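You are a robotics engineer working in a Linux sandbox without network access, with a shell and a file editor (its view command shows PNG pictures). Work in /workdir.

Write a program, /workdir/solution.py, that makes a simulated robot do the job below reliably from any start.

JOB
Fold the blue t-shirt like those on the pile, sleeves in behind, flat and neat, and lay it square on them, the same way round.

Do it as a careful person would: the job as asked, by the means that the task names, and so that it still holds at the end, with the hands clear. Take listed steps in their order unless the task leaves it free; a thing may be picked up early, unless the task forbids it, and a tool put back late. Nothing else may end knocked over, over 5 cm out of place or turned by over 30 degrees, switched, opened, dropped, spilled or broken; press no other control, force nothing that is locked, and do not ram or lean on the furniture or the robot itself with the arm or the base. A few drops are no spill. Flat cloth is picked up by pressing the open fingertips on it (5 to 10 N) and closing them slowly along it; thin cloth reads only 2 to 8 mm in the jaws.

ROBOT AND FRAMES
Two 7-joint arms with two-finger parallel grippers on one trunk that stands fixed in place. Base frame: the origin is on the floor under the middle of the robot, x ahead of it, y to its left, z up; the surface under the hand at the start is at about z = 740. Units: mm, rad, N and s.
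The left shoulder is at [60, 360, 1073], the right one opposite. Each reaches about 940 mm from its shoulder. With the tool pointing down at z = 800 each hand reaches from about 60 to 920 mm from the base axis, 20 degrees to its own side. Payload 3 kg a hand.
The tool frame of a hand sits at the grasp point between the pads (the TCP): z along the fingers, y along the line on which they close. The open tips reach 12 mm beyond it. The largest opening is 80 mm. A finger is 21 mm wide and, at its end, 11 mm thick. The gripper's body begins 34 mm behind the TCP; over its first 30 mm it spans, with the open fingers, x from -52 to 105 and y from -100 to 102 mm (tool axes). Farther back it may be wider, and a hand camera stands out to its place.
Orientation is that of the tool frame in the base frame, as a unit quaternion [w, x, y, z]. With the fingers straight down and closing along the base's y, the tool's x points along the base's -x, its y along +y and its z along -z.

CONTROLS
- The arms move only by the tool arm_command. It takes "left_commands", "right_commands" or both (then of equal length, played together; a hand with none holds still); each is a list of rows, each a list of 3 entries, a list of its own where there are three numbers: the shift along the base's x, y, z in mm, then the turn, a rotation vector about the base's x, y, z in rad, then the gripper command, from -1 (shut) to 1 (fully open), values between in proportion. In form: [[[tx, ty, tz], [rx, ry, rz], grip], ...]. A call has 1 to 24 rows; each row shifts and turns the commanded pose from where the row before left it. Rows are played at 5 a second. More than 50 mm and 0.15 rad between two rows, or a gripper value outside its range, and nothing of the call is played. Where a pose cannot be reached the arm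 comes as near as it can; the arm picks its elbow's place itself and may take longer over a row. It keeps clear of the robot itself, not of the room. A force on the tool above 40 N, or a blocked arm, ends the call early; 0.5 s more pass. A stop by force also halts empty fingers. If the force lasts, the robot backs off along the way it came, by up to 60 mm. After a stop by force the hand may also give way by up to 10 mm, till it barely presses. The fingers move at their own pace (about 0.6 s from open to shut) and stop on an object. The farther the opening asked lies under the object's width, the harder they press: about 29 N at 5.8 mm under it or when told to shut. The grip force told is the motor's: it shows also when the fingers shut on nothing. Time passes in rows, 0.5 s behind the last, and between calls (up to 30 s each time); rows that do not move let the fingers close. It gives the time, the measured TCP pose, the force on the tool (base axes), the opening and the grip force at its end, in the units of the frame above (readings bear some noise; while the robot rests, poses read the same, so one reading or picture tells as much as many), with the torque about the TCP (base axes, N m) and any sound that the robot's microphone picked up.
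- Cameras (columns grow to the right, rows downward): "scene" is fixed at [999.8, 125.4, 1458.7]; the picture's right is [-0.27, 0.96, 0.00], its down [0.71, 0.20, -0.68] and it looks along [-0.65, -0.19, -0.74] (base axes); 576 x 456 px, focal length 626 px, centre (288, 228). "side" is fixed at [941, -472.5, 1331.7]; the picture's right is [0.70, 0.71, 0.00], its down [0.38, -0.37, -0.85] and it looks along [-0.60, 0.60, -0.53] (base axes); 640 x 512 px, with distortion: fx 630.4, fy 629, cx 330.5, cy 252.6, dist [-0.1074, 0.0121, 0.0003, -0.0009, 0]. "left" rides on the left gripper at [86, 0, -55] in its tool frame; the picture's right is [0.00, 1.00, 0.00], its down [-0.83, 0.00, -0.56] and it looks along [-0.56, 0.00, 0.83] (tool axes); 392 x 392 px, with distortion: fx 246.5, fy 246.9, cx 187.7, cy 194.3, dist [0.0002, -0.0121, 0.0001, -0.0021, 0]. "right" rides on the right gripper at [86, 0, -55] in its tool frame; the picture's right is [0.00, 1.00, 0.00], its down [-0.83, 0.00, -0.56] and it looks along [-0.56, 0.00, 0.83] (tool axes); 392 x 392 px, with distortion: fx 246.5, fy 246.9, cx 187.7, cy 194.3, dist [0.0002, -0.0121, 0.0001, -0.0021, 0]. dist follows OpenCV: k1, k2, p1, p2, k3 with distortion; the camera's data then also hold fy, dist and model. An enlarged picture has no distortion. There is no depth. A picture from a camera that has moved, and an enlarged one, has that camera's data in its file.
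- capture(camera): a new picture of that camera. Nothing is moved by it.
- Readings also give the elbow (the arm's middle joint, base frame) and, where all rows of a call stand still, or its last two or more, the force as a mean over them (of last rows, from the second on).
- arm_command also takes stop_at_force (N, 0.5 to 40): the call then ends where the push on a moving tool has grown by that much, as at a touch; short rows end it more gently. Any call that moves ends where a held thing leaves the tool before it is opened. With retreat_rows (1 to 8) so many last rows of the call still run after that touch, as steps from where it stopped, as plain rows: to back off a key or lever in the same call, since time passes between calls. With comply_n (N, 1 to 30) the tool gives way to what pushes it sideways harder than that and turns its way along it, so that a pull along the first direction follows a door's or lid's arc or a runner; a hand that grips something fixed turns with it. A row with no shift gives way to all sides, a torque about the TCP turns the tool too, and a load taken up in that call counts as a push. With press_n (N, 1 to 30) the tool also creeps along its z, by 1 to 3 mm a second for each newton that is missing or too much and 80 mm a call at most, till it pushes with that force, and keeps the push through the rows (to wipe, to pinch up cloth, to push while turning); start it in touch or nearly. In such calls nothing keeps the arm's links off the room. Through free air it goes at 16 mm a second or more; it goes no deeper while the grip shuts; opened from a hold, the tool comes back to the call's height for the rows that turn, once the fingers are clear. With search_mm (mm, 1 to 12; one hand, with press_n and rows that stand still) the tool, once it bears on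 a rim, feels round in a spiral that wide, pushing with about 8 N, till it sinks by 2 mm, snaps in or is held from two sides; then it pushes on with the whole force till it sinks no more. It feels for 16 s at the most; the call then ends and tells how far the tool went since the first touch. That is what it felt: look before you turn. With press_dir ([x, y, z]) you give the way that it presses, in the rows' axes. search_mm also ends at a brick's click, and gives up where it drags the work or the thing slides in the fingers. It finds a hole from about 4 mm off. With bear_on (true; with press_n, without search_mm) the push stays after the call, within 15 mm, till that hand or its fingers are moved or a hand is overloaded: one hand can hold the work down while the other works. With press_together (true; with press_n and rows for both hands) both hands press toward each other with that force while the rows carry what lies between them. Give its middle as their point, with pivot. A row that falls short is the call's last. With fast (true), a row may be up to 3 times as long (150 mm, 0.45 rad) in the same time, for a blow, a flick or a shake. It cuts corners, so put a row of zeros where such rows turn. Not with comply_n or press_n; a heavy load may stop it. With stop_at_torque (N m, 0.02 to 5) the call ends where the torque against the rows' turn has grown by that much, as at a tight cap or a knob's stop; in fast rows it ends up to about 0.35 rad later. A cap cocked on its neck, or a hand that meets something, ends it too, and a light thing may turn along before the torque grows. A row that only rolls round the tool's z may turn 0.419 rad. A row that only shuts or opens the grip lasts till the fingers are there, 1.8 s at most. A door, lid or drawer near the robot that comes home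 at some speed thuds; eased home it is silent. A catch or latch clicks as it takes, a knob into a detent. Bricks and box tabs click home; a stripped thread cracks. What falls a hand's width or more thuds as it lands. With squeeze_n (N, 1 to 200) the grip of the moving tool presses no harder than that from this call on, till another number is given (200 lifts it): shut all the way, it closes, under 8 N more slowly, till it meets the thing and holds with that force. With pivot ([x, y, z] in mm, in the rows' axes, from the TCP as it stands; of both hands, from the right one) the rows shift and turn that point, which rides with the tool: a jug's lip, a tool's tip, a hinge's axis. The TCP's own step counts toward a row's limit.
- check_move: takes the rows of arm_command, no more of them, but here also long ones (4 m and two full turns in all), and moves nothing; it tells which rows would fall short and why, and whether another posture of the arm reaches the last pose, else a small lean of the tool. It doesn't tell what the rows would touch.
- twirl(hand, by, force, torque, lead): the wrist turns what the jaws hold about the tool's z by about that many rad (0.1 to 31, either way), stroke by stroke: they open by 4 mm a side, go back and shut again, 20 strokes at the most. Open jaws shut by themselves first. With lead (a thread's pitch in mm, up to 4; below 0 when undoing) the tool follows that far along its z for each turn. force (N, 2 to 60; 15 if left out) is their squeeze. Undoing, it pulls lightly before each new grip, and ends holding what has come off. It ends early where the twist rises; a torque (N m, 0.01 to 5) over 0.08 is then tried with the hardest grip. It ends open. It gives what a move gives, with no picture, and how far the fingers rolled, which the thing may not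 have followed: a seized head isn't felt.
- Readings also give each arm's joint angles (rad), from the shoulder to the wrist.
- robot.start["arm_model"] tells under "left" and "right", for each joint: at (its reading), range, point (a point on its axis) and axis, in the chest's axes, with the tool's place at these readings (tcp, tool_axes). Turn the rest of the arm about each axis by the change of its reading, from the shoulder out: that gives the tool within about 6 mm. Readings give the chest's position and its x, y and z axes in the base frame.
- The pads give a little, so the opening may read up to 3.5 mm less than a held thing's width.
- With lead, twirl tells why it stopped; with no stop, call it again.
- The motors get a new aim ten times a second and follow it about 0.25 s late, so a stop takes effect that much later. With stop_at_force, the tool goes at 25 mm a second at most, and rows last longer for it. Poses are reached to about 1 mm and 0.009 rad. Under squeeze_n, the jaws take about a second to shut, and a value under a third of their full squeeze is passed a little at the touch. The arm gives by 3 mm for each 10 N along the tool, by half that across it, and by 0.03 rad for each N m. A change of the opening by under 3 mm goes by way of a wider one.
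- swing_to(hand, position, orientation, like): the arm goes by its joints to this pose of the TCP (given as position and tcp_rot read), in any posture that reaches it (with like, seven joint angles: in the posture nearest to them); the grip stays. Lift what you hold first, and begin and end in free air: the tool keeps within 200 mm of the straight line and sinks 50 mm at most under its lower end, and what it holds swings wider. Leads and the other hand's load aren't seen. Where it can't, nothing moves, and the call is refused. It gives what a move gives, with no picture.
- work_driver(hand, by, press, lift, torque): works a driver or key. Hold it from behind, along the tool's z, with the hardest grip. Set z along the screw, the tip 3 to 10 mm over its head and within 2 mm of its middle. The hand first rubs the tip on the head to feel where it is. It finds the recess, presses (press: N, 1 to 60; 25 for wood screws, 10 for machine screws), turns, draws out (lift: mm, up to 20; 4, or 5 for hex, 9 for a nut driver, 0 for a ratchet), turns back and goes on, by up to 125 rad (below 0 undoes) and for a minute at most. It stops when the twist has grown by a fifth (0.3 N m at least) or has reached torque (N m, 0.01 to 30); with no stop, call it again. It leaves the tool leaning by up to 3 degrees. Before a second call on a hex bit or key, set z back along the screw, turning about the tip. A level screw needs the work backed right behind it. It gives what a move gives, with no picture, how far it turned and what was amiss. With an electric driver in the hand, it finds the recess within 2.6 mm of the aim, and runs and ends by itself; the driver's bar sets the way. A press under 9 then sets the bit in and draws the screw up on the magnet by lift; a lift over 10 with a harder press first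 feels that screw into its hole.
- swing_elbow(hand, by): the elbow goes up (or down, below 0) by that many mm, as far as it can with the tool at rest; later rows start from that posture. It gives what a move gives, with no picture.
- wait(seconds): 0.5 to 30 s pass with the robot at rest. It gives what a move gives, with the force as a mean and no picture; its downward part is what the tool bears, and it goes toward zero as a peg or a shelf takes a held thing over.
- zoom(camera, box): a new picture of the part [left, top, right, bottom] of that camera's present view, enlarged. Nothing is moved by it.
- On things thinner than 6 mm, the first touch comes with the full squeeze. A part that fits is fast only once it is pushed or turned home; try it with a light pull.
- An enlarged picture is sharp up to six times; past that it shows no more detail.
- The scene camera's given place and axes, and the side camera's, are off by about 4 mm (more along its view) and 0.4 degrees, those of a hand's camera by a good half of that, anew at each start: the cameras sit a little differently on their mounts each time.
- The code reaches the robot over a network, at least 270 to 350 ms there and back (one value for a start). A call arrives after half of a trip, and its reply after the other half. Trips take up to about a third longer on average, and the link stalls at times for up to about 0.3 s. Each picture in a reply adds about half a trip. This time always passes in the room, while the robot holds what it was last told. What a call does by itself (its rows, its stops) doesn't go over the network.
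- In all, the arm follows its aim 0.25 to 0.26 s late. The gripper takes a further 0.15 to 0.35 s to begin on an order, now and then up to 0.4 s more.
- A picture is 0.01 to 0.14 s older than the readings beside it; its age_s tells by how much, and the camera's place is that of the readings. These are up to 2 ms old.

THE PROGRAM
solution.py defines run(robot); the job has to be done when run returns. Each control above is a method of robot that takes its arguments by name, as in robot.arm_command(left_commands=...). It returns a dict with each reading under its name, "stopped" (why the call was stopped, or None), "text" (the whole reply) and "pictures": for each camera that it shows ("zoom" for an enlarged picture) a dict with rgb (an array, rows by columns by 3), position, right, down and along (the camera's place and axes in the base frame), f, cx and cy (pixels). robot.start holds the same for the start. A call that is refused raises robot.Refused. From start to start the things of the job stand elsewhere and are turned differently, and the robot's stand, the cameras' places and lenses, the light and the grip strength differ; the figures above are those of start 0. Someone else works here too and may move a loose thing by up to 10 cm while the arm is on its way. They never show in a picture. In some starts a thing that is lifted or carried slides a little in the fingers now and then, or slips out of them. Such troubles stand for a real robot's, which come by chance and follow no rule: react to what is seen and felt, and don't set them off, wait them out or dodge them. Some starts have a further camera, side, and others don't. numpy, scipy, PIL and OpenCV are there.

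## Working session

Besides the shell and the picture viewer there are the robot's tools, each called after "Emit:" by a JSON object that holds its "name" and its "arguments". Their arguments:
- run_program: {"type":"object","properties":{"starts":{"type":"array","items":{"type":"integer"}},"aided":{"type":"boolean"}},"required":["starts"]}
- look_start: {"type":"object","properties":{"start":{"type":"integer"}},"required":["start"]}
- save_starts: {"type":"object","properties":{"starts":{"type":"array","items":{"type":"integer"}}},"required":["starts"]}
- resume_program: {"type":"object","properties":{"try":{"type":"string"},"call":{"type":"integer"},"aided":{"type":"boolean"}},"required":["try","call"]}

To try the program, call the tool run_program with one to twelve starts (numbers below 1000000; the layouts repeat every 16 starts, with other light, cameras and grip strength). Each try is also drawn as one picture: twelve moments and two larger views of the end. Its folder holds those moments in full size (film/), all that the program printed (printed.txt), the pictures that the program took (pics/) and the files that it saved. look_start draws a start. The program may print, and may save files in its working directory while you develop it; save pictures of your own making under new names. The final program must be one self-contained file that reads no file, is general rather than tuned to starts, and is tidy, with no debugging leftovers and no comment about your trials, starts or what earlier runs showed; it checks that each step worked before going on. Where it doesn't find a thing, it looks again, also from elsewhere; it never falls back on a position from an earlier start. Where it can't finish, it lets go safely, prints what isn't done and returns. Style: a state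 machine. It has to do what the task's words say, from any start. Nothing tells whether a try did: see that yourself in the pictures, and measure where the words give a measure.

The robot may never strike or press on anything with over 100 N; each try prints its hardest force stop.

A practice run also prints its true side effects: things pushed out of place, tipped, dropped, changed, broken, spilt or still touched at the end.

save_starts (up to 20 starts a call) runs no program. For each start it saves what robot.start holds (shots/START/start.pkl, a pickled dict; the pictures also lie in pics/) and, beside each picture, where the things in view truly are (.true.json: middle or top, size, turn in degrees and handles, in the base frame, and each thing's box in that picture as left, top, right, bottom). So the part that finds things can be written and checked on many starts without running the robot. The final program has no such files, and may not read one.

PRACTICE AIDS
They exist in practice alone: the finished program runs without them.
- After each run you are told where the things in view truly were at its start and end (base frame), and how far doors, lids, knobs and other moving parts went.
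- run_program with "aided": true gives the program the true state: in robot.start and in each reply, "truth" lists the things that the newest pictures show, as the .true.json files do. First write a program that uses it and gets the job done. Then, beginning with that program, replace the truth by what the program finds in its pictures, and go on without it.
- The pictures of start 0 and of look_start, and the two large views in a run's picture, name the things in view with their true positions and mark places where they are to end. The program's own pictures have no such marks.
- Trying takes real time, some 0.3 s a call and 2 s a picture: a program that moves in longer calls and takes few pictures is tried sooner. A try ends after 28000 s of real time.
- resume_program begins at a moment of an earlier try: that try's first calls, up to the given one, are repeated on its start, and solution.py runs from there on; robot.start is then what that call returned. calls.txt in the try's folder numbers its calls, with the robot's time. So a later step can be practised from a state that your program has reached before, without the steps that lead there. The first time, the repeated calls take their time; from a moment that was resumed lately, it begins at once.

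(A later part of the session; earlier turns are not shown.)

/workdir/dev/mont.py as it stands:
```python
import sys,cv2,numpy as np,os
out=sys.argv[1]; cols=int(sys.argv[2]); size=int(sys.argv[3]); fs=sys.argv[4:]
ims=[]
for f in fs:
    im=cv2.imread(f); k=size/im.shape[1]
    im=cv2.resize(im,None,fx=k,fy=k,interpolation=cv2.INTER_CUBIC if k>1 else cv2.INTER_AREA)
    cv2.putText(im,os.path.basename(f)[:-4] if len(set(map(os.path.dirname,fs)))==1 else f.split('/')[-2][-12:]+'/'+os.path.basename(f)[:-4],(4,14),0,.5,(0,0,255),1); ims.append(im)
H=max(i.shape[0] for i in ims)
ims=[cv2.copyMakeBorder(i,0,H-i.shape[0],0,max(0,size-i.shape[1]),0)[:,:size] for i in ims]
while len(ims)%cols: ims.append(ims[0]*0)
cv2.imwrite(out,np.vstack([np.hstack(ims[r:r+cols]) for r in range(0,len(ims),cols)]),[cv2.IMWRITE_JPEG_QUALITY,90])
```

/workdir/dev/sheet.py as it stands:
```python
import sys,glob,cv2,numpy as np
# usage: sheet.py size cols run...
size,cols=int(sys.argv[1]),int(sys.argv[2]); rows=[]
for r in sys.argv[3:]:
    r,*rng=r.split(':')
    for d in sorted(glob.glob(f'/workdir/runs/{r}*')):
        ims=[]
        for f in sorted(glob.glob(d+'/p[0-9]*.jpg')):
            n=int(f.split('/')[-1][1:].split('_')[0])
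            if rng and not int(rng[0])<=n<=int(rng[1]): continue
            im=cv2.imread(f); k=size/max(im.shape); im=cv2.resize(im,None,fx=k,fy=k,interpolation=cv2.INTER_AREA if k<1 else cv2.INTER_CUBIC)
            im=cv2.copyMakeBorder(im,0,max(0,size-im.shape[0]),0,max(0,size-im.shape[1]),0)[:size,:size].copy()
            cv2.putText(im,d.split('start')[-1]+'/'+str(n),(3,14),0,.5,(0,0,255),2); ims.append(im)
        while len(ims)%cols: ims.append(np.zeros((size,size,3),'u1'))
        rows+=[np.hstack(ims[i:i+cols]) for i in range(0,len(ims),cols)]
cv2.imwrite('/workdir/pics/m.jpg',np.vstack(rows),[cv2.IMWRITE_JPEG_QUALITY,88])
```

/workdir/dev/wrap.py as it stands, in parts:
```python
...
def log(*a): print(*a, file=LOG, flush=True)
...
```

```bash
cd /workdir; cat > dev/sum.sh <<'E'
for d in /workdir/runs/$1*; do echo == $d; grep -v "^   \[" $d/log.txt | grep -v "INSPECT\|CHOOSE t=[0-9]*$\|^CHECK\|^layout" | sed 's/cannot {.*}/cannot/; s/ area / a /; s/\.0 print/ print/' | cut -c1-${2:-170}; done
E
sh dev/sum.sh 018; python3 dev/sheet.py 300 7 018
```

```text
== /workdir/runs/018_start0
SURVEY t=0
   p01_look a 30384 print 0.0 mid [632.6  -1.1] ext None
CHOOSE t=10 416.55486983502055 486.55486983502055 1009.5548698350206 0.0 [ 630.6 -420. ] -8.862815154758398
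HANG t=10
   p02_look a 46759 print 0.0 mid [612.3  85.8] ext None
SPREAD t=33
   p03_look a 111770 print 5803.0 mid [597.1   6.1] ext None
SPREAD t=56
   p04_look a 103100 print 0.0 mid [594.3  -4.3] ext None
LAY_BY_HEM t=82
   p05_look a 125271 print 5931.0 mid [648.2  -2.7] ext None
UNROLL t=106
   p06_look a 137815 print 5894.0 mid [620.7  -5.1] ext [-214.1  231.6 -271.4  144.5]
FOLD_SIDE t=118
   p08_look a 99578 print 5738.0 mid [622.6 -44.5] ext [-214.5   86.7 -253.1  161.6]
FOLD_SIDE t=146
   p10_look a 69744 print 5898.0 mid [620.4  -8. ] ext [ -90.7   79.4 -265.   153.8]
FOLD_HALF t=172
   pile [ 632.6 -420.4] -8.9 0.79
   p12_packet ball offset (120, -30) now [120.9 -28.9] -2.2
SLIDE t=205
   p13_packet ball offset (120, -30) now [ 3.1 -5. ] 1.7
== /workdir/runs/018_start1
SURVEY t=0
   p01_look a 29582 print 0.0 mid [634.6 -52.6] ext None
CHOOSE t=11 317.61302331876095 387.61302331876095 911.613023318761 0.0 [ 523.6 -534.1] 9.272342841644639
HANG t=11
   p02_look a 54627 print 0.0 mid [520.4  72.5] ext None
SPREAD t=36
   p03_look a 100007 print 5871.0 mid [496.5 -14.3] ext None
SPREAD t=62
   p04_look a 102349 print 0.0 mid [489.3  13. ] ext None
LAY_BY_HEM t=83
   p05_look a 132425 print 5859.0 mid [567.   -0.4] ext None
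UNROLL t=104
   p06_look a 129800 print 5914.0 mid [507.2  11.5] ext [-207.4  254.2 -290.3   91.1]
FOLD_SIDE t=119
   SWING right [335.2  84.6 950. ] 125.8 [ 1.   0.1  0.   2.3 -0.   0.8  1. ] None
   p08_look a 97603 print 5372.0 mid [500.4 -20.4] ext [-218.7   96.7 -242.8  157.4]
FOLD_SIDE t=151
   SWING left [ 555.8    0.  1225.8] 180.8 [0.5 0.4 0.1 1.2 0.1 1.8 0.6] None
   SWING right [ 520. -520. 1030.] 183.5 [-0.3 -0.1 -0.   2.3  0.   0.9 -0.3] None
   p10_look a 61071 print 5255.0 mid [486.5  19.5] ext [ -89.1   70.7 -251.9  154.6]
FOLD_HALF t=186
   pile [ 524.5 -537.4] 8.2 0.82
   cannot left hand would fall short: row 7, 8, 9, 10, 11, 12 (row 7: joint 1 at its end (1 is at the shoulder); short by 94.0 mm and 0.017 rad; another posture of the ar
   cannot left hand would fall short: row 7, 8, 9, 10, 11, 12 (row 7: joint 1 at its end (1 is at the shoulder); short by 117.0 mm and 0.017 rad; another posture of the a
   cannot left hand would fall short: row 7, 8, 9, 10, 11, 12 (row 7: joint 1 at its end (1 is at the shoulder); short by 99.0 mm and 0.017 rad; another posture of the ar
   cannot left hand would fall short: row 7, 8, 9, 10, 11, 12 (row 7: joint 1 at its end (1 is at the shoulder); short by 121.0 mm and 0.035 rad; another posture of the a
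   cannot left hand would fall short: row 7, 8, 9, 10, 11, 12 (row 7: joint 1 at its end (1 is at the shoulder); short by 87.0 mm and 0.017 rad; another posture of the ar
   cannot left hand would fall short: row 7, 8, 9, 10, 11, 12 (row 7: joint 1 at its end (1 is at the shoulder); short by 110.0 mm and 0.017 rad; another posture of the a
   cannot left hand would fall short: row 7, 8, 9, 10, 11, 12 (row 7: joint 1 at its end (1 is at the shoulder); short by 92.0 mm and 0.017 rad; another posture of the ar
   cannot left hand would fall short: row 7, 8, 9, 10, 11, 12 (row 7: joint 1 at its end (1 is at the shoulder); short by 116.0 mm and 0.017 rad; another posture of the a
   cannot left hand would fall short: row 7, 8, 9, 10, 11, 12 (row 7: joint 1 at its end (1 is at the shoulder); short by 82.0 mm and 0.017 rad; another posture of the ar
   cannot left hand would fall short: row 7, 8, 9, 10, 11, 12 (row 7: joint 1 at its end (1 is at the shoulder); short by 103.0 mm and 0.035 rad; another posture of the a
   cannot left hand would fall short: row 7, 8, 9, 10, 11, 12 (row 7: joint 1 at its end (1 is at the shoulder); short by 98.0 mm and 0.017 rad; another posture of the ar
   cannot left hand would fall short: row 7, 8, 9, 10, 11, 12 (row 7: joint 1 at its end (1 is at the shoulder); short by 121.0 mm and 0.017 rad; another posture of the a
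TROUBLE the pile is out of reach
   p11_look a 61428 print 5272.0 mid [486.4  19.3] ext [ -79.6   77.8 -253.6  154.8]
HANG t=207
   p12_look a 49211 print 0.0 mid [453.5  64.8] ext None
SPREAD t=230
   p13_look a 75780 print 0.0 mid [443.   16.9] ext None
LAY_BY_HEM t=253
   p14_look a 124300 print 5169.0 mid [544.2   6.2] ext None
UNROLL t=279
   p15_look a 135974 print 5130.0 mid [523.5   6.7] ext [-219.4  227.3 -262.8  153. ]
FOLD_SIDE t=295
   SWING right [332.7  89.7 950. ] 304.1 [ 1.1  0.1 -0.1  2.3  0.   0.8  1. ] None
   p17_look a 100707 print 4645.0 mid [521.  -26.8] ext [-217.6   92.7 -262.5  158.7]
FOLD_SIDE t=328
   p19_look a 65188 print 4301.0 mid [514.   11.5] ext [ -90.1   74.9 -267.6  153.3]
FOLD_HALF t=358
   pile [ 524.7 -537.5] 8.1 0.82
   SWING right [ 569.5 -492.9 1056.8] 397.2 [-0.   0.2 -0.2  1.8 -0.1  1.5 -0.2] None
   p21_packet ball offset (90, 0) now [97.4  6.1] -2.2
SLIDE t=397
LIMIT
== /workdir/runs/018_start12
SURVEY t=0
   p01_look a 29324 print 0.0 mid [ 591.6 -148.2] ext None
CHOOSE t=12 315.09765581118154 385.09765581118154 903.0976558111815 0.0 [ 633.1 -530.3] 2.824667045892783
HANG t=12
   p02_look a 45703 print 0.0 mid [518.4  68.8] ext None
SPREAD t=40
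   p03_look a 94425 print 5710.0 mid [484.7   2.4] ext None
SPREAD t=67
   p04_look a 103529 print 0.0 mid [500.  21.] ext None
LAY_BY_HEM t=99
   p05_look a 121648 print 5812.0 mid [544.9   5.5] ext None
UNROLL t=127
   p06_look a 134825 print 5746.0 mid [520.5   4.4] ext [-191.8  213.2 -271.9  147.7]
FOLD_SIDE t=143
   SWING right [327.7  84.  950. ] 153.6 [ 1.   0.1 -0.   2.3  0.   0.7  1. ] None
   p08_look a 100108 print 4646.0 mid [520.5 -25.8] ext [-189.7   94.8 -269.6  156.7]
FOLD_SIDE t=176
   p10_look a 74132 print 5464.0 mid [517.6   0.6] ext [ -93.7   83.  -274.4  150.1]
FOLD_HALF t=205
   pile [ 635.1 -534.6] 2.1 0.82
   SWING right [ 643.7 -466.1 1056.8] 244.4 [-0.   0.4 -0.1  1.5 -0.   1.6 -0.2] None
   p12_packet ball offset (140, -80) now [144.2 -69.1] 8.3
SLIDE t=244
   p13_packet ball offset (140, -80) now [16.2  6.7] -5.0
SLIDE t=265
   p14_packet ball offset (140, -80) now [-3.1 -7.5] 1.1
== /workdir/runs/018_start3
SURVEY t=0
   p01_look a 29492 print 0.0 mid [468.2 -71.7] ext None
CHOOSE t=12 214.71224262963017 370 808.7122426296302 0.0 [ 436.7 -404.5] -4.5995256982251975
HANG t=12
   p02_look a 44165 print 0.0 mid [469.7  77.4] ext None
SPREAD t=39
   p03_look a 108194 print 5617.0 mid [499.   19.5] ext None
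SPREAD t=61
   p04_look a 106611 print 0.0 mid [492.2  33.5] ext None
LAY_BY_HEM t=88
   p05_look a 126882 print 5774.0 mid [541.4  -0.3] ext None
UNROLL t=116
   p06_look a 137895 print 5765.0 mid [523.9   1.2] ext [-225.2  214.9 -272.6  152.8]
FOLD_SIDE t=129
   SWING right [330.  100.2 950. ] 137.5 [ 1.2  0.1 -0.2  2.3  0.   0.8  1.1] None
   SWING right [ 520. -520. 1030.] 163.1 [-0.4 -0.1  0.   2.3  0.   0.9 -0.3] None
   p08_look a 101553 print 4676.0 mid [522.  -30.8] ext [-216.4   89.  -273.6  155.3]
FOLD_SIDE t=163
   p10_look a 70835 print 5794.0 mid [515.5   5.8] ext [ -96.2   75.4 -279.9  151.2]
FOLD_HALF t=190
   pile [ 437.6 -405.7] -4.8 0.82
   p12_packet ball offset (0, 0) now [15.7  1.5] 3.2
SLIDE t=225
   p13_packet ball offset (0, 0) now [-20.2   5.5] -10.1
SLIDE t=241
   p14_packet ball offset (0, 0) now [12.3 -2.4] -0.2
   SWING right [ 395.9 -312.   980.3] 263.0 [-0.3 -0.6  0.6  2.9  0.1  0.8  1.4] None
```

View /workdir/pics/m.jpg

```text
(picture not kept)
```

```bash
cd /workdir && python3 dev/mont.py pics/m.jpg 4 480 runs/018_start3/p1[2-6]*.jpg runs/018_start0/p1[2-4]*.jpg runs/018_start12/p1[2-5]*.jpg; for k in 0 12 3; do sed -n '/FOLD_HALF/,$p' runs/018_start$k/log.txt | sed 's/ q=\[[^]]*\]//g' | cut -c1-200; done; sed -n '/FOLD_HALF t=186/,/TROUBLE/p' runs/018_start1/log.txt | head -6 | cut -c1-400
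```

```text
FOLD_HALF t=172
   [176.2 r2] n=7  r:[ 680 -420 1059] e=[-1.5 -0.4  2. ] w=79.9 F=[0.9, 0.9, 0.1] l:[ 517  524 1029] e=[-3.4  4.  -0.7] w=79.7 F=[-0.6, -0.2, -0.5]
   pile [ 632.6 -420.4] -8.9 0.79
   [179.6 r2] n=3  l:[ 517  524 1029] e=[-3.1  4.4 -0.8] w=79.7 F=[-0.4, 0.3, 0.4] r:[ 520 -520 1032] e=[0.1 0.1 1.9] w=79.9 F=[0.9, -0.2, 0.0]
   [183.7 r3] n=8  l:[629  56 803] e=[3.2 0.9 0.9] w=49.6 F=[0.6, -0.7, -1.1] r:[619 -69 803] e=[1.4 1.8 0.6] w=50.0 F=[0.4, -0.5, 0.8]
   [185.3 r12] n=4  l:[627  57 757] e=[1.7 1.4 1.7] w=49.6 F=[-0.7, -0.5, 2.8] r:[619 -70 759] e=[ 0.8 -0.1  3.5] w=50.0 F=[-0.3, 0.0, 6.5]
   [192.3 r84] n=3  l:[627  56 763] e=[ 1.1  0.4 -0.7] w=4.1 F=[-0.3, 0.4, 1.2] r:[618 -71 763] e=[-0.1 -0.2  0.1] w=6.4 F=[0.4, 1.3, -0.5]
   [196.4 r50] n=16  l:[ 739 -250 1020] e=[ 0.9  1.7 -1.5] w=4.5 F=[0.0, -0.1, -0.7] r:[ 718 -376 1021] e=[-0.4 -0.2 -1.2] w=6.3 F=[0.8, -0.6, -0.4]
   [200.2 r45] n=12  l:[ 546 -220  809] e=[ 0.7  1.5 -1. ] w=4.1 F=[-0.5, -0.8, -1.0] r:[ 527 -346  811] e=[0.9 0.5 0.9] w=6.3 F=[0.2, -1.4, 0.3]
   [202.0 r21] n=3  l:[ 547 -219  855] e=[1.4 2.3 0.3] w=36.0 F=[1.2, 0.5, -0.8] r:[ 527 -345  855] e=[ 1.2  0.7 -0.3] w=36.7 F=[-0.3, 0.5, 0.5]
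CHECK_PILE t=202
   [204.8 r4] n=9  r:[ 678 -357 1056] e=[ 0.3  1.4 -0.4] w=80.1 F=[-0.9, 0.1, 0.2] l:[ 518  523 1027] e=[-1.6  2.8 -2.7] w=79.9 F=[0.4, -0.2, -0.6]
   p12_packet ball offset (120, -30) now [120.9 -28.9] -2.2
SLIDE t=205
   [207.2 r5] n=4  r:[ 622 -368  820] e=[-0.9  1.7  3.5] w=44.7 F=[0.3, 0.0, 1.3]
   [209.6 r33] n=8  r:[ 622 -368  802] e=[ -0.4   2.1 -14.4] w=45.1 F=[-1.9, 0.0, 6.8]
   [211.8 r39] n=3  r:[ 621 -367  807] e=[-1.1  0.5 -2.4] w=6.0 F=[0.1, 0.8, 0.4]
   [214.6 r59] n=10  r:[ 634 -495  804] e=[-1.5 -1.2 -0.5] w=6.0 F=[-0.7, 0.1, 2.5]
   [216.4 r40] n=3  r:[ 635 -495  844] e=[-1.  -1.  -4.7] w=44.9 F=[-0.4, -0.4, -1.3]
CHECK_PILE t=216
   [218.8 r6] n=4  r:[ 683 -419 1052] e=[-0.8  1.5 -4.9] w=79.9 F=[-0.3, 0.0, 0.1] l:[ 519  523 1028] e=[-0.6  2.6 -2.5] w=79.9 F=[-0.4, -0.1, 0.3]
   p13_packet ball offset (120, -30) now [ 3.1 -5. ] 1.7
   [221.3 r2] n=5  r:[ 548 -524  978] e=[-2.5 -3.1 -2.5] w=79.9 F=[0.3, -0.9, 0.5]
   [224.5 r3] n=9  r:[ 596 -296  977] e=[-2.  -0.7 -3.4] w=79.9 F=[0.1, -0.3, 0.1]
   [227.7 r3] n=6  l:[ 519  522 1028] e=[-0.7  2.3 -2.4] w=79.9 F=[0.8, 0.2, 0.4] r:[ 520 -519 1026] e=[ 0.   1.  -4.2] w=79.9 F=[-0.2, 0.1, 0.2]
FOLD_HALF t=205
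   [208.7 r3] n=7  r:[ 685 -529 1057] e=[0.7 1.5 0.4] w=79.9 F=[1.2, 0.7, -0.9] l:[ 522  524 1031] e=[1.7 3.7 0.6] w=80.1 F=[0.6, 0.2, -0.6]
   pile [ 635.1 -534.6] 2.1 0.82
   [212.4 r2] n=3  l:[ 522  522 1031] e=[1.7 2.5 1.2] w=80.1 F=[-0.8, -0.1, 0.2] r:[ 520 -519 1032] e=[0.  0.7 2.2] w=79.9 F=[0.4, -0.5, 0.1]
   [218.7 r5] n=8  l:[520  65 805] e=[0.7 1.3 2.3] w=49.9 F=[-0.8, 0.2, -0.1] r:[517 -67 804] e=[-0.4 -4.7  2.2] w=50.1 F=[0.5, 0.7, 0.3]
   [220.4 r7] n=4  l:[520  65 759] e=[0.5 1.3 3.8] w=49.9 F=[-0.6, 0.4, 2.6] r:[518 -63 759] e=[ 1.1 -0.8  3.3] w=50.1 F=[-0.6, 0.1, 8.4]
   [226.7 r70] n=3  l:[518  65 765] e=[-0.7  1.6  1.9] w=6.2 F=[-0.2, -0.1, 0.8] r:[517 -63 762] e=[-0.3 -0.1 -1.1] w=6.6 F=[1.2, 0.7, 0.0]
   [231.1 r57] n=17  l:[ 656 -332 1022] e=[-0.2 -1.3  0.1] w=5.2 F=[0.1, -0.2, -1.3] r:[ 663 -458 1021] e=[ 2.5 -0.9 -1.3] w=6.5 F=[-0.6, -0.4, -0.9]
   [235.4 r50] n=11  l:[ 460 -335  814] e=[-0.3  3.   4.3] w=5.1 F=[0.3, -0.3, -1.5] r:[ 466 -463  808] e=[ 0.9  0.5 -1.6] w=6.5 F=[0.1, 0.3, -0.1]
   [237.4 r19] n=3  l:[ 461 -338  857] e=[0.1 0.  1.9] w=35.9 F=[1.0, 0.5, 0.6] r:[ 463 -463  853] e=[-2.1  1.1 -1.7] w=35.5 F=[0.0, 0.4, 0.5]
CHECK_PILE t=237
   [241.1 r3] n=10  r:[ 644 -465 1058] e=[0.4 0.8 1.1] w=79.9 F=[-1.2, 0.6, -0.7] l:[ 518  524 1034] e=[-2.3  3.8  3.6] w=80.0 F=[-0.7, 0.8, -1.0]
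   SWING right [ 643.7 -466.1 1056.8] 244.4 [-0.   0.4 -0.1  1.5 -0.   1.6 -0.2] None
   p12_packet ball offset (140, -80) now [144.2 -69.1] 8.3
SLIDE t=244
   [247.7 r7] n=8  r:[ 598 -459  814] e=[-4.3 -0.5 -2.5] w=56.0 F=[-0.2, 0.5, 0.3]
   [250.2 r47] n=8  r:[ 598 -459  800] e=[ -3.9   0.  -15.8] w=56.2 F=[-1.3, 2.6, 11.1]
   [254.0 r103] n=3  r:[ 598 -460  803] e=[-0.4 -1.  -4.9] w=9.9 F=[-0.5, 0.2, 0.8]
   [257.9 r75] n=15  r:[ 669 -606  804] e=[ 2.1  0.  -0.4] w=9.9 F=[-1.3, 2.5, 8.4]
   [261.5 r44] n=3  r:[ 667 -608  843] e=[ 0.1 -2.2 -6. ] w=55.6 F=[0.6, -0.1, -0.3]
CHECK_PILE t=262
   [264.7 r3] n=7  r:[ 687 -535 1051] e=[ 0.4 -0.6 -5.5] w=79.8 F=[-0.5, -0.4, -0.4] l:[ 517  525 1033] e=[-2.7  4.9  2.6] w=80.0 F=[0.1, -0.3, 0.2]
   p13_packet ball offset (140, -80) now [16.2  6.7] -5.0
SLIDE t=265
   [268.0 r7] n=8  r:[ 582 -583  808] e=[ 2.4  4.3 -7.5] w=55.9 F=[0.0, -0.6, -0.1]
   [270.4 r38] n=8  r:[ 582 -583  800] e=[  3.    3.8 -16. ] w=55.5 F=[-3.6, 1.4, 9.7]
   [273.9 r62] n=3  r:[ 582 -583  803] e=[-0.3  0.4 -4.9] w=4.1 F=[0.2, 0.1, 1.0]
   [276.0 r33] n=6  r:[ 579 -609  801] e=[-0.   0.1 -3.4] w=4.1 F=[-0.7, 1.1, 6.7]
   [279.6 r51] n=3  r:[ 581 -608  843] e=[ 1.7  0.2 -5.8] w=55.8 F=[-0.2, -0.1, -0.1]
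CHECK_PILE t=280
   [281.9 r5] n=7  r:[ 683 -532 1050] e=[-2.8  2.4 -6.3] w=79.7 F=[-0.2, 0.6, -1.1] l:[ 517  525 1033] e=[-2.8  4.8  2.8] w=80.0 F=[-0.4, 0.8, 1.0]
   p14_packet ball offset (140, -80) now [-3.1 -7.5] 1.1
   [284.6 r2] n=5  r:[ 562 -641  975] e=[-1.   1.1 -5.3] w=79.7 F=[-1.2, -0.5, 0.8]
   [287.8 r2] n=9  r:[ 588 -413  975] e=[-0.6  0.4 -5.3] w=79.7 F=[0.1, -0.1, 0.5]
   [290.4 r2] n=6  l:[ 518  524 1033] e=[-2.4  4.5  3. ] w=80.0 F=[0.1, 0.5, -0.4] r:[ 520 -522 1023] e=[ 0.  -1.8 -7.4] w=79.7 F=[-0.7, 1.0, -0.6]
FOLD_HALF t=190
   [195.0 r3] n=7  r:[ 488 -405 1054] e=[ 0.2 -0.5 -2.4] w=79.2 F=[0.2, 0.5, 0.5] l:[ 521  520 1032] e=[1.  0.5 2.1] w=80.0 F=[-0.5, 0.2, 0.3]
   pile [ 437.6 -405.7] -4.8 0.82
   [198.3 r3] n=3  l:[ 521  522 1033] e=[0.6 1.5 2.6] w=80.0 F=[-0.2, -0.8, 0.3] r:[ 520 -519 1030] e=[-0.1  0.8 -0.5] w=79.2 F=[-0.1, -0.2, 0.4]
   [203.2 r4] n=8  l:[525  70 804] e=[-0.4  2.4  1.4] w=50.1 F=[-0.2, 0.0, 0.3] r:[514 -57 800] e=[-0.4  0.4 -2.3] w=49.6 F=[0.7, -0.2, 1.2]
   [204.9 r11] n=4  l:[525  69 758] e=[-0.2  1.2  3.2] w=50.1 F=[-0.1, -0.2, 2.9] r:[513 -57 758] e=[-0.7  0.9  2.5] w=49.6 F=[-0.6, -0.7, 7.0]
   [211.7 r88] n=3  l:[525  69 765] e=[-0.4  1.3  1.3] w=4.6 F=[-0.2, 0.1, -0.3] r:[513 -57 762] e=[-0.7  0.4 -1. ] w=5.1 F=[-0.1, -0.1, -0.2]
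   [216.0 r53] n=15  l:[ 550 -352 1023] e=[-0.3  0.5  0.8] w=4.5 F=[0.0, 0.6, 0.0] r:[ 541 -478 1021] e=[ 0.7 -0.5 -1.4] w=5.1 F=[-0.1, 0.7, -0.5]
   [219.8 r46] n=11  l:[ 355 -334  812] e=[-1.7  1.9  1.6] w=4.5 F=[0.9, 0.0, 0.8] r:[ 344 -462  809] e=[-1.1 -0.3 -0.7] w=5.1 F=[0.4, 0.0, 0.2]
   [221.8 r25] n=3  l:[ 355 -334  856] e=[-0.9  2.1  0.7] w=36.0 F=[0.8, -0.6, -0.9] r:[ 345 -462  854] e=[-0.4 -0.4 -1.1] w=35.9 F=[-0.4, -0.1, 0.1]
CHECK_PILE t=222
   [224.7 r3] n=10  r:[ 489 -404 1057] e=[0.1 1.2 0. ] w=79.7 F=[-0.4, -0.1, -1.1] l:[ 520  521 1030] e=[-0.5  0.6  0.5] w=79.6 F=[0.1, -0.8, 0.6]
   p12_packet ball offset (0, 0) now [15.7  1.5] 3.2
SLIDE t=225
   [227.9 r18] n=4  r:[ 438 -461  814] e=[-0.7  1.5 -1.9] w=44.8 F=[0.0, 0.5, -0.4]
   [230.4 r35] n=8  r:[ 438 -460  803] e=[ -0.2   2.  -12.7] w=44.8 F=[0.1, 0.7, 7.4]
   [234.2 r71] n=3  r:[ 438 -460  810] e=[ 0.5  0.1 -1.3] w=8.8 F=[-0.8, 0.8, 1.1]
   [236.1 r64] n=5  r:[ 430 -508  803] e=[ 1.3 -0.2 -0.6] w=8.6 F=[-0.2, -1.0, 4.3]
   [238.8 r51] n=3  r:[ 430 -508  847] e=[ 0.8 -0.7 -1.8] w=44.6 F=[0.2, -0.5, -0.2]
CHECK_PILE t=239
   [240.6 r5] n=4  r:[ 487 -435 1054] e=[ 1.2  0.3 -3. ] w=79.8 F=[0.1, -0.1, 0.6] l:[ 519  521 1030] e=[-0.7  1.2  0.1] w=79.6 F=[0.1, -0.2, 0.4]
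   p13_packet ball offset (0, 0) now [-20.2   5.5] -10.1
SLIDE t=241
   [243.0 r5] n=4  r:[ 458 -386  815] e=[ 0.3  0.1 -0.9] w=45.0 F=[-0.1, 0.1, 0.9]
   [245.5 r32] n=8  r:[ 458 -387  803] e=[  0.6  -0.2 -13.1] w=45.0 F=[-0.5, -0.8, 6.8]
   [248.5 r50] n=3  r:[ 457 -387  808] e=[-0.9 -0.7 -2.8] w=6.6 F=[-0.6, -1.3, 1.4]
   [250.2 r26] n=4  r:[ 441 -364  804] e=[ 0.4 -0.5  0. ] w=6.6 F=[0.5, -0.3, 6.3]
   [253.1 r41] n=3  r:[ 441 -365  846] e=[-0.4 -0.8 -3.5] w=45.0 F=[0.0, -0.2, 0.3]
CHECK_PILE t=253
   [254.8 r4] n=4  r:[ 484 -436 1055] e=[-1.9  0.  -2.2] w=79.8 F=[0.2, -0.1, 0.1] l:[ 520  521 1030] e=[-0.4  1.2 -0.1] w=79.6 F=[0.2, -0.3, 0.2]
   p14_packet ball offset (0, 0) now [12.3 -2.4] -0.2
   [257.6 r2] n=5  r:[ 356 -538  978] e=[-0.4  0.2 -1.9] w=79.8 F=[0.3, -0.5, -0.3]
   [261.1 r3] n=9  r:[ 396 -313  977] e=[ 0.6 -0.7 -3.3] w=79.8 F=[0.8, -0.7, -0.3]
   SWING right [ 395.9 -312.   980.3] 263.0 [-0.3 -0.6  0.6  2.9  0.1  0.8  1.4] None
   [265.6 r2] n=6  l:[ 519  521 1030] e=[-0.9  1.4 -0.2] w=79.6 F=[0.1, 0.4, 0.8] r:[ 520 -520 1028] e=[-0.2 -0.1 -2.1] w=79.8 F=[0.3, 0.3, 0.0]
FOLD_HALF t=186
   [190.0 r3] n=7  r:[ 577 -534 1058] e=[1.9 0.4 0.7] w=79.7 F=[0.4, 0.6, 0.3] q=[-0.3  0.2  0.   1.8 -0.1  1.5 -0.3] l:[ 522  524 1032] e=[1.5 4.4 2.5] w=80.1 F=[0.0, -0.2, -0.2] q=[ 0.1 -0.1 -0.4  2.3 -0.1  0.9 -0.3]
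   pile [ 524.5 -537.4] 8.2 0.82
   [193.2 r3] n=3  l:[ 522  524 1033] e=[2.  4.3 2.7] w=80.1 F=[0.3, 0.5, -0.3] q=[ 0.1 -0.1 -0.4  2.3 -0.1  0.9 -0.3] r:[ 520 -519 1030] e=[ 0.4  1.1 -0.1] w=79.7 F=[-0.1, -0.7, 0.7] q=[-0.3 -0.1 -0.   2.3 -0.   0.9 -0.3]
   cannot {'left': [[473.0, 83.0, 950.0], [473.0, 83.0, 802.0], [473.0, 83.0, 755.0], [503.0, 84.0, 863.0], [563.0, 87.0, 988.0], [579.0, -64.0, 1022.0], [594.0, -220.0, 1022.0], [609.0, -370.0, 1022.0], [606.0, -371.0, 982.0], [527.0, -382.0, 907.0], [443.0, -395.0, 830.0], [416.0, -398.0, 810.0]], 'right': [[478.0, -43.0, 950.0], [478.0, -43.0, 802.0], [478.0, -43.0, 755.0], [508.0, -41.0, 863.0
   cannot {'left': [[473.0, 83.0, 950.0], [473.0, 83.0, 802.0], [473.0, 83.0, 755.0], [503.0, 84.0, 863.0], [563.0, 87.0, 988.0], [579.0, -64.0, 1022.0], [594.0, -220.0, 1022.0], [609.0, -370.0, 1022.0], [606.0, -371.0, 982.0], [527.0, -382.0, 907.0], [443.0, -395.0, 830.0], [416.0, -398.0, 810.0]], 'right': [[478.0, -43.0, 950.0], [478.0, -43.0, 802.0], [478.0, -43.0, 755.0], [508.0, -41.0, 863.0
```

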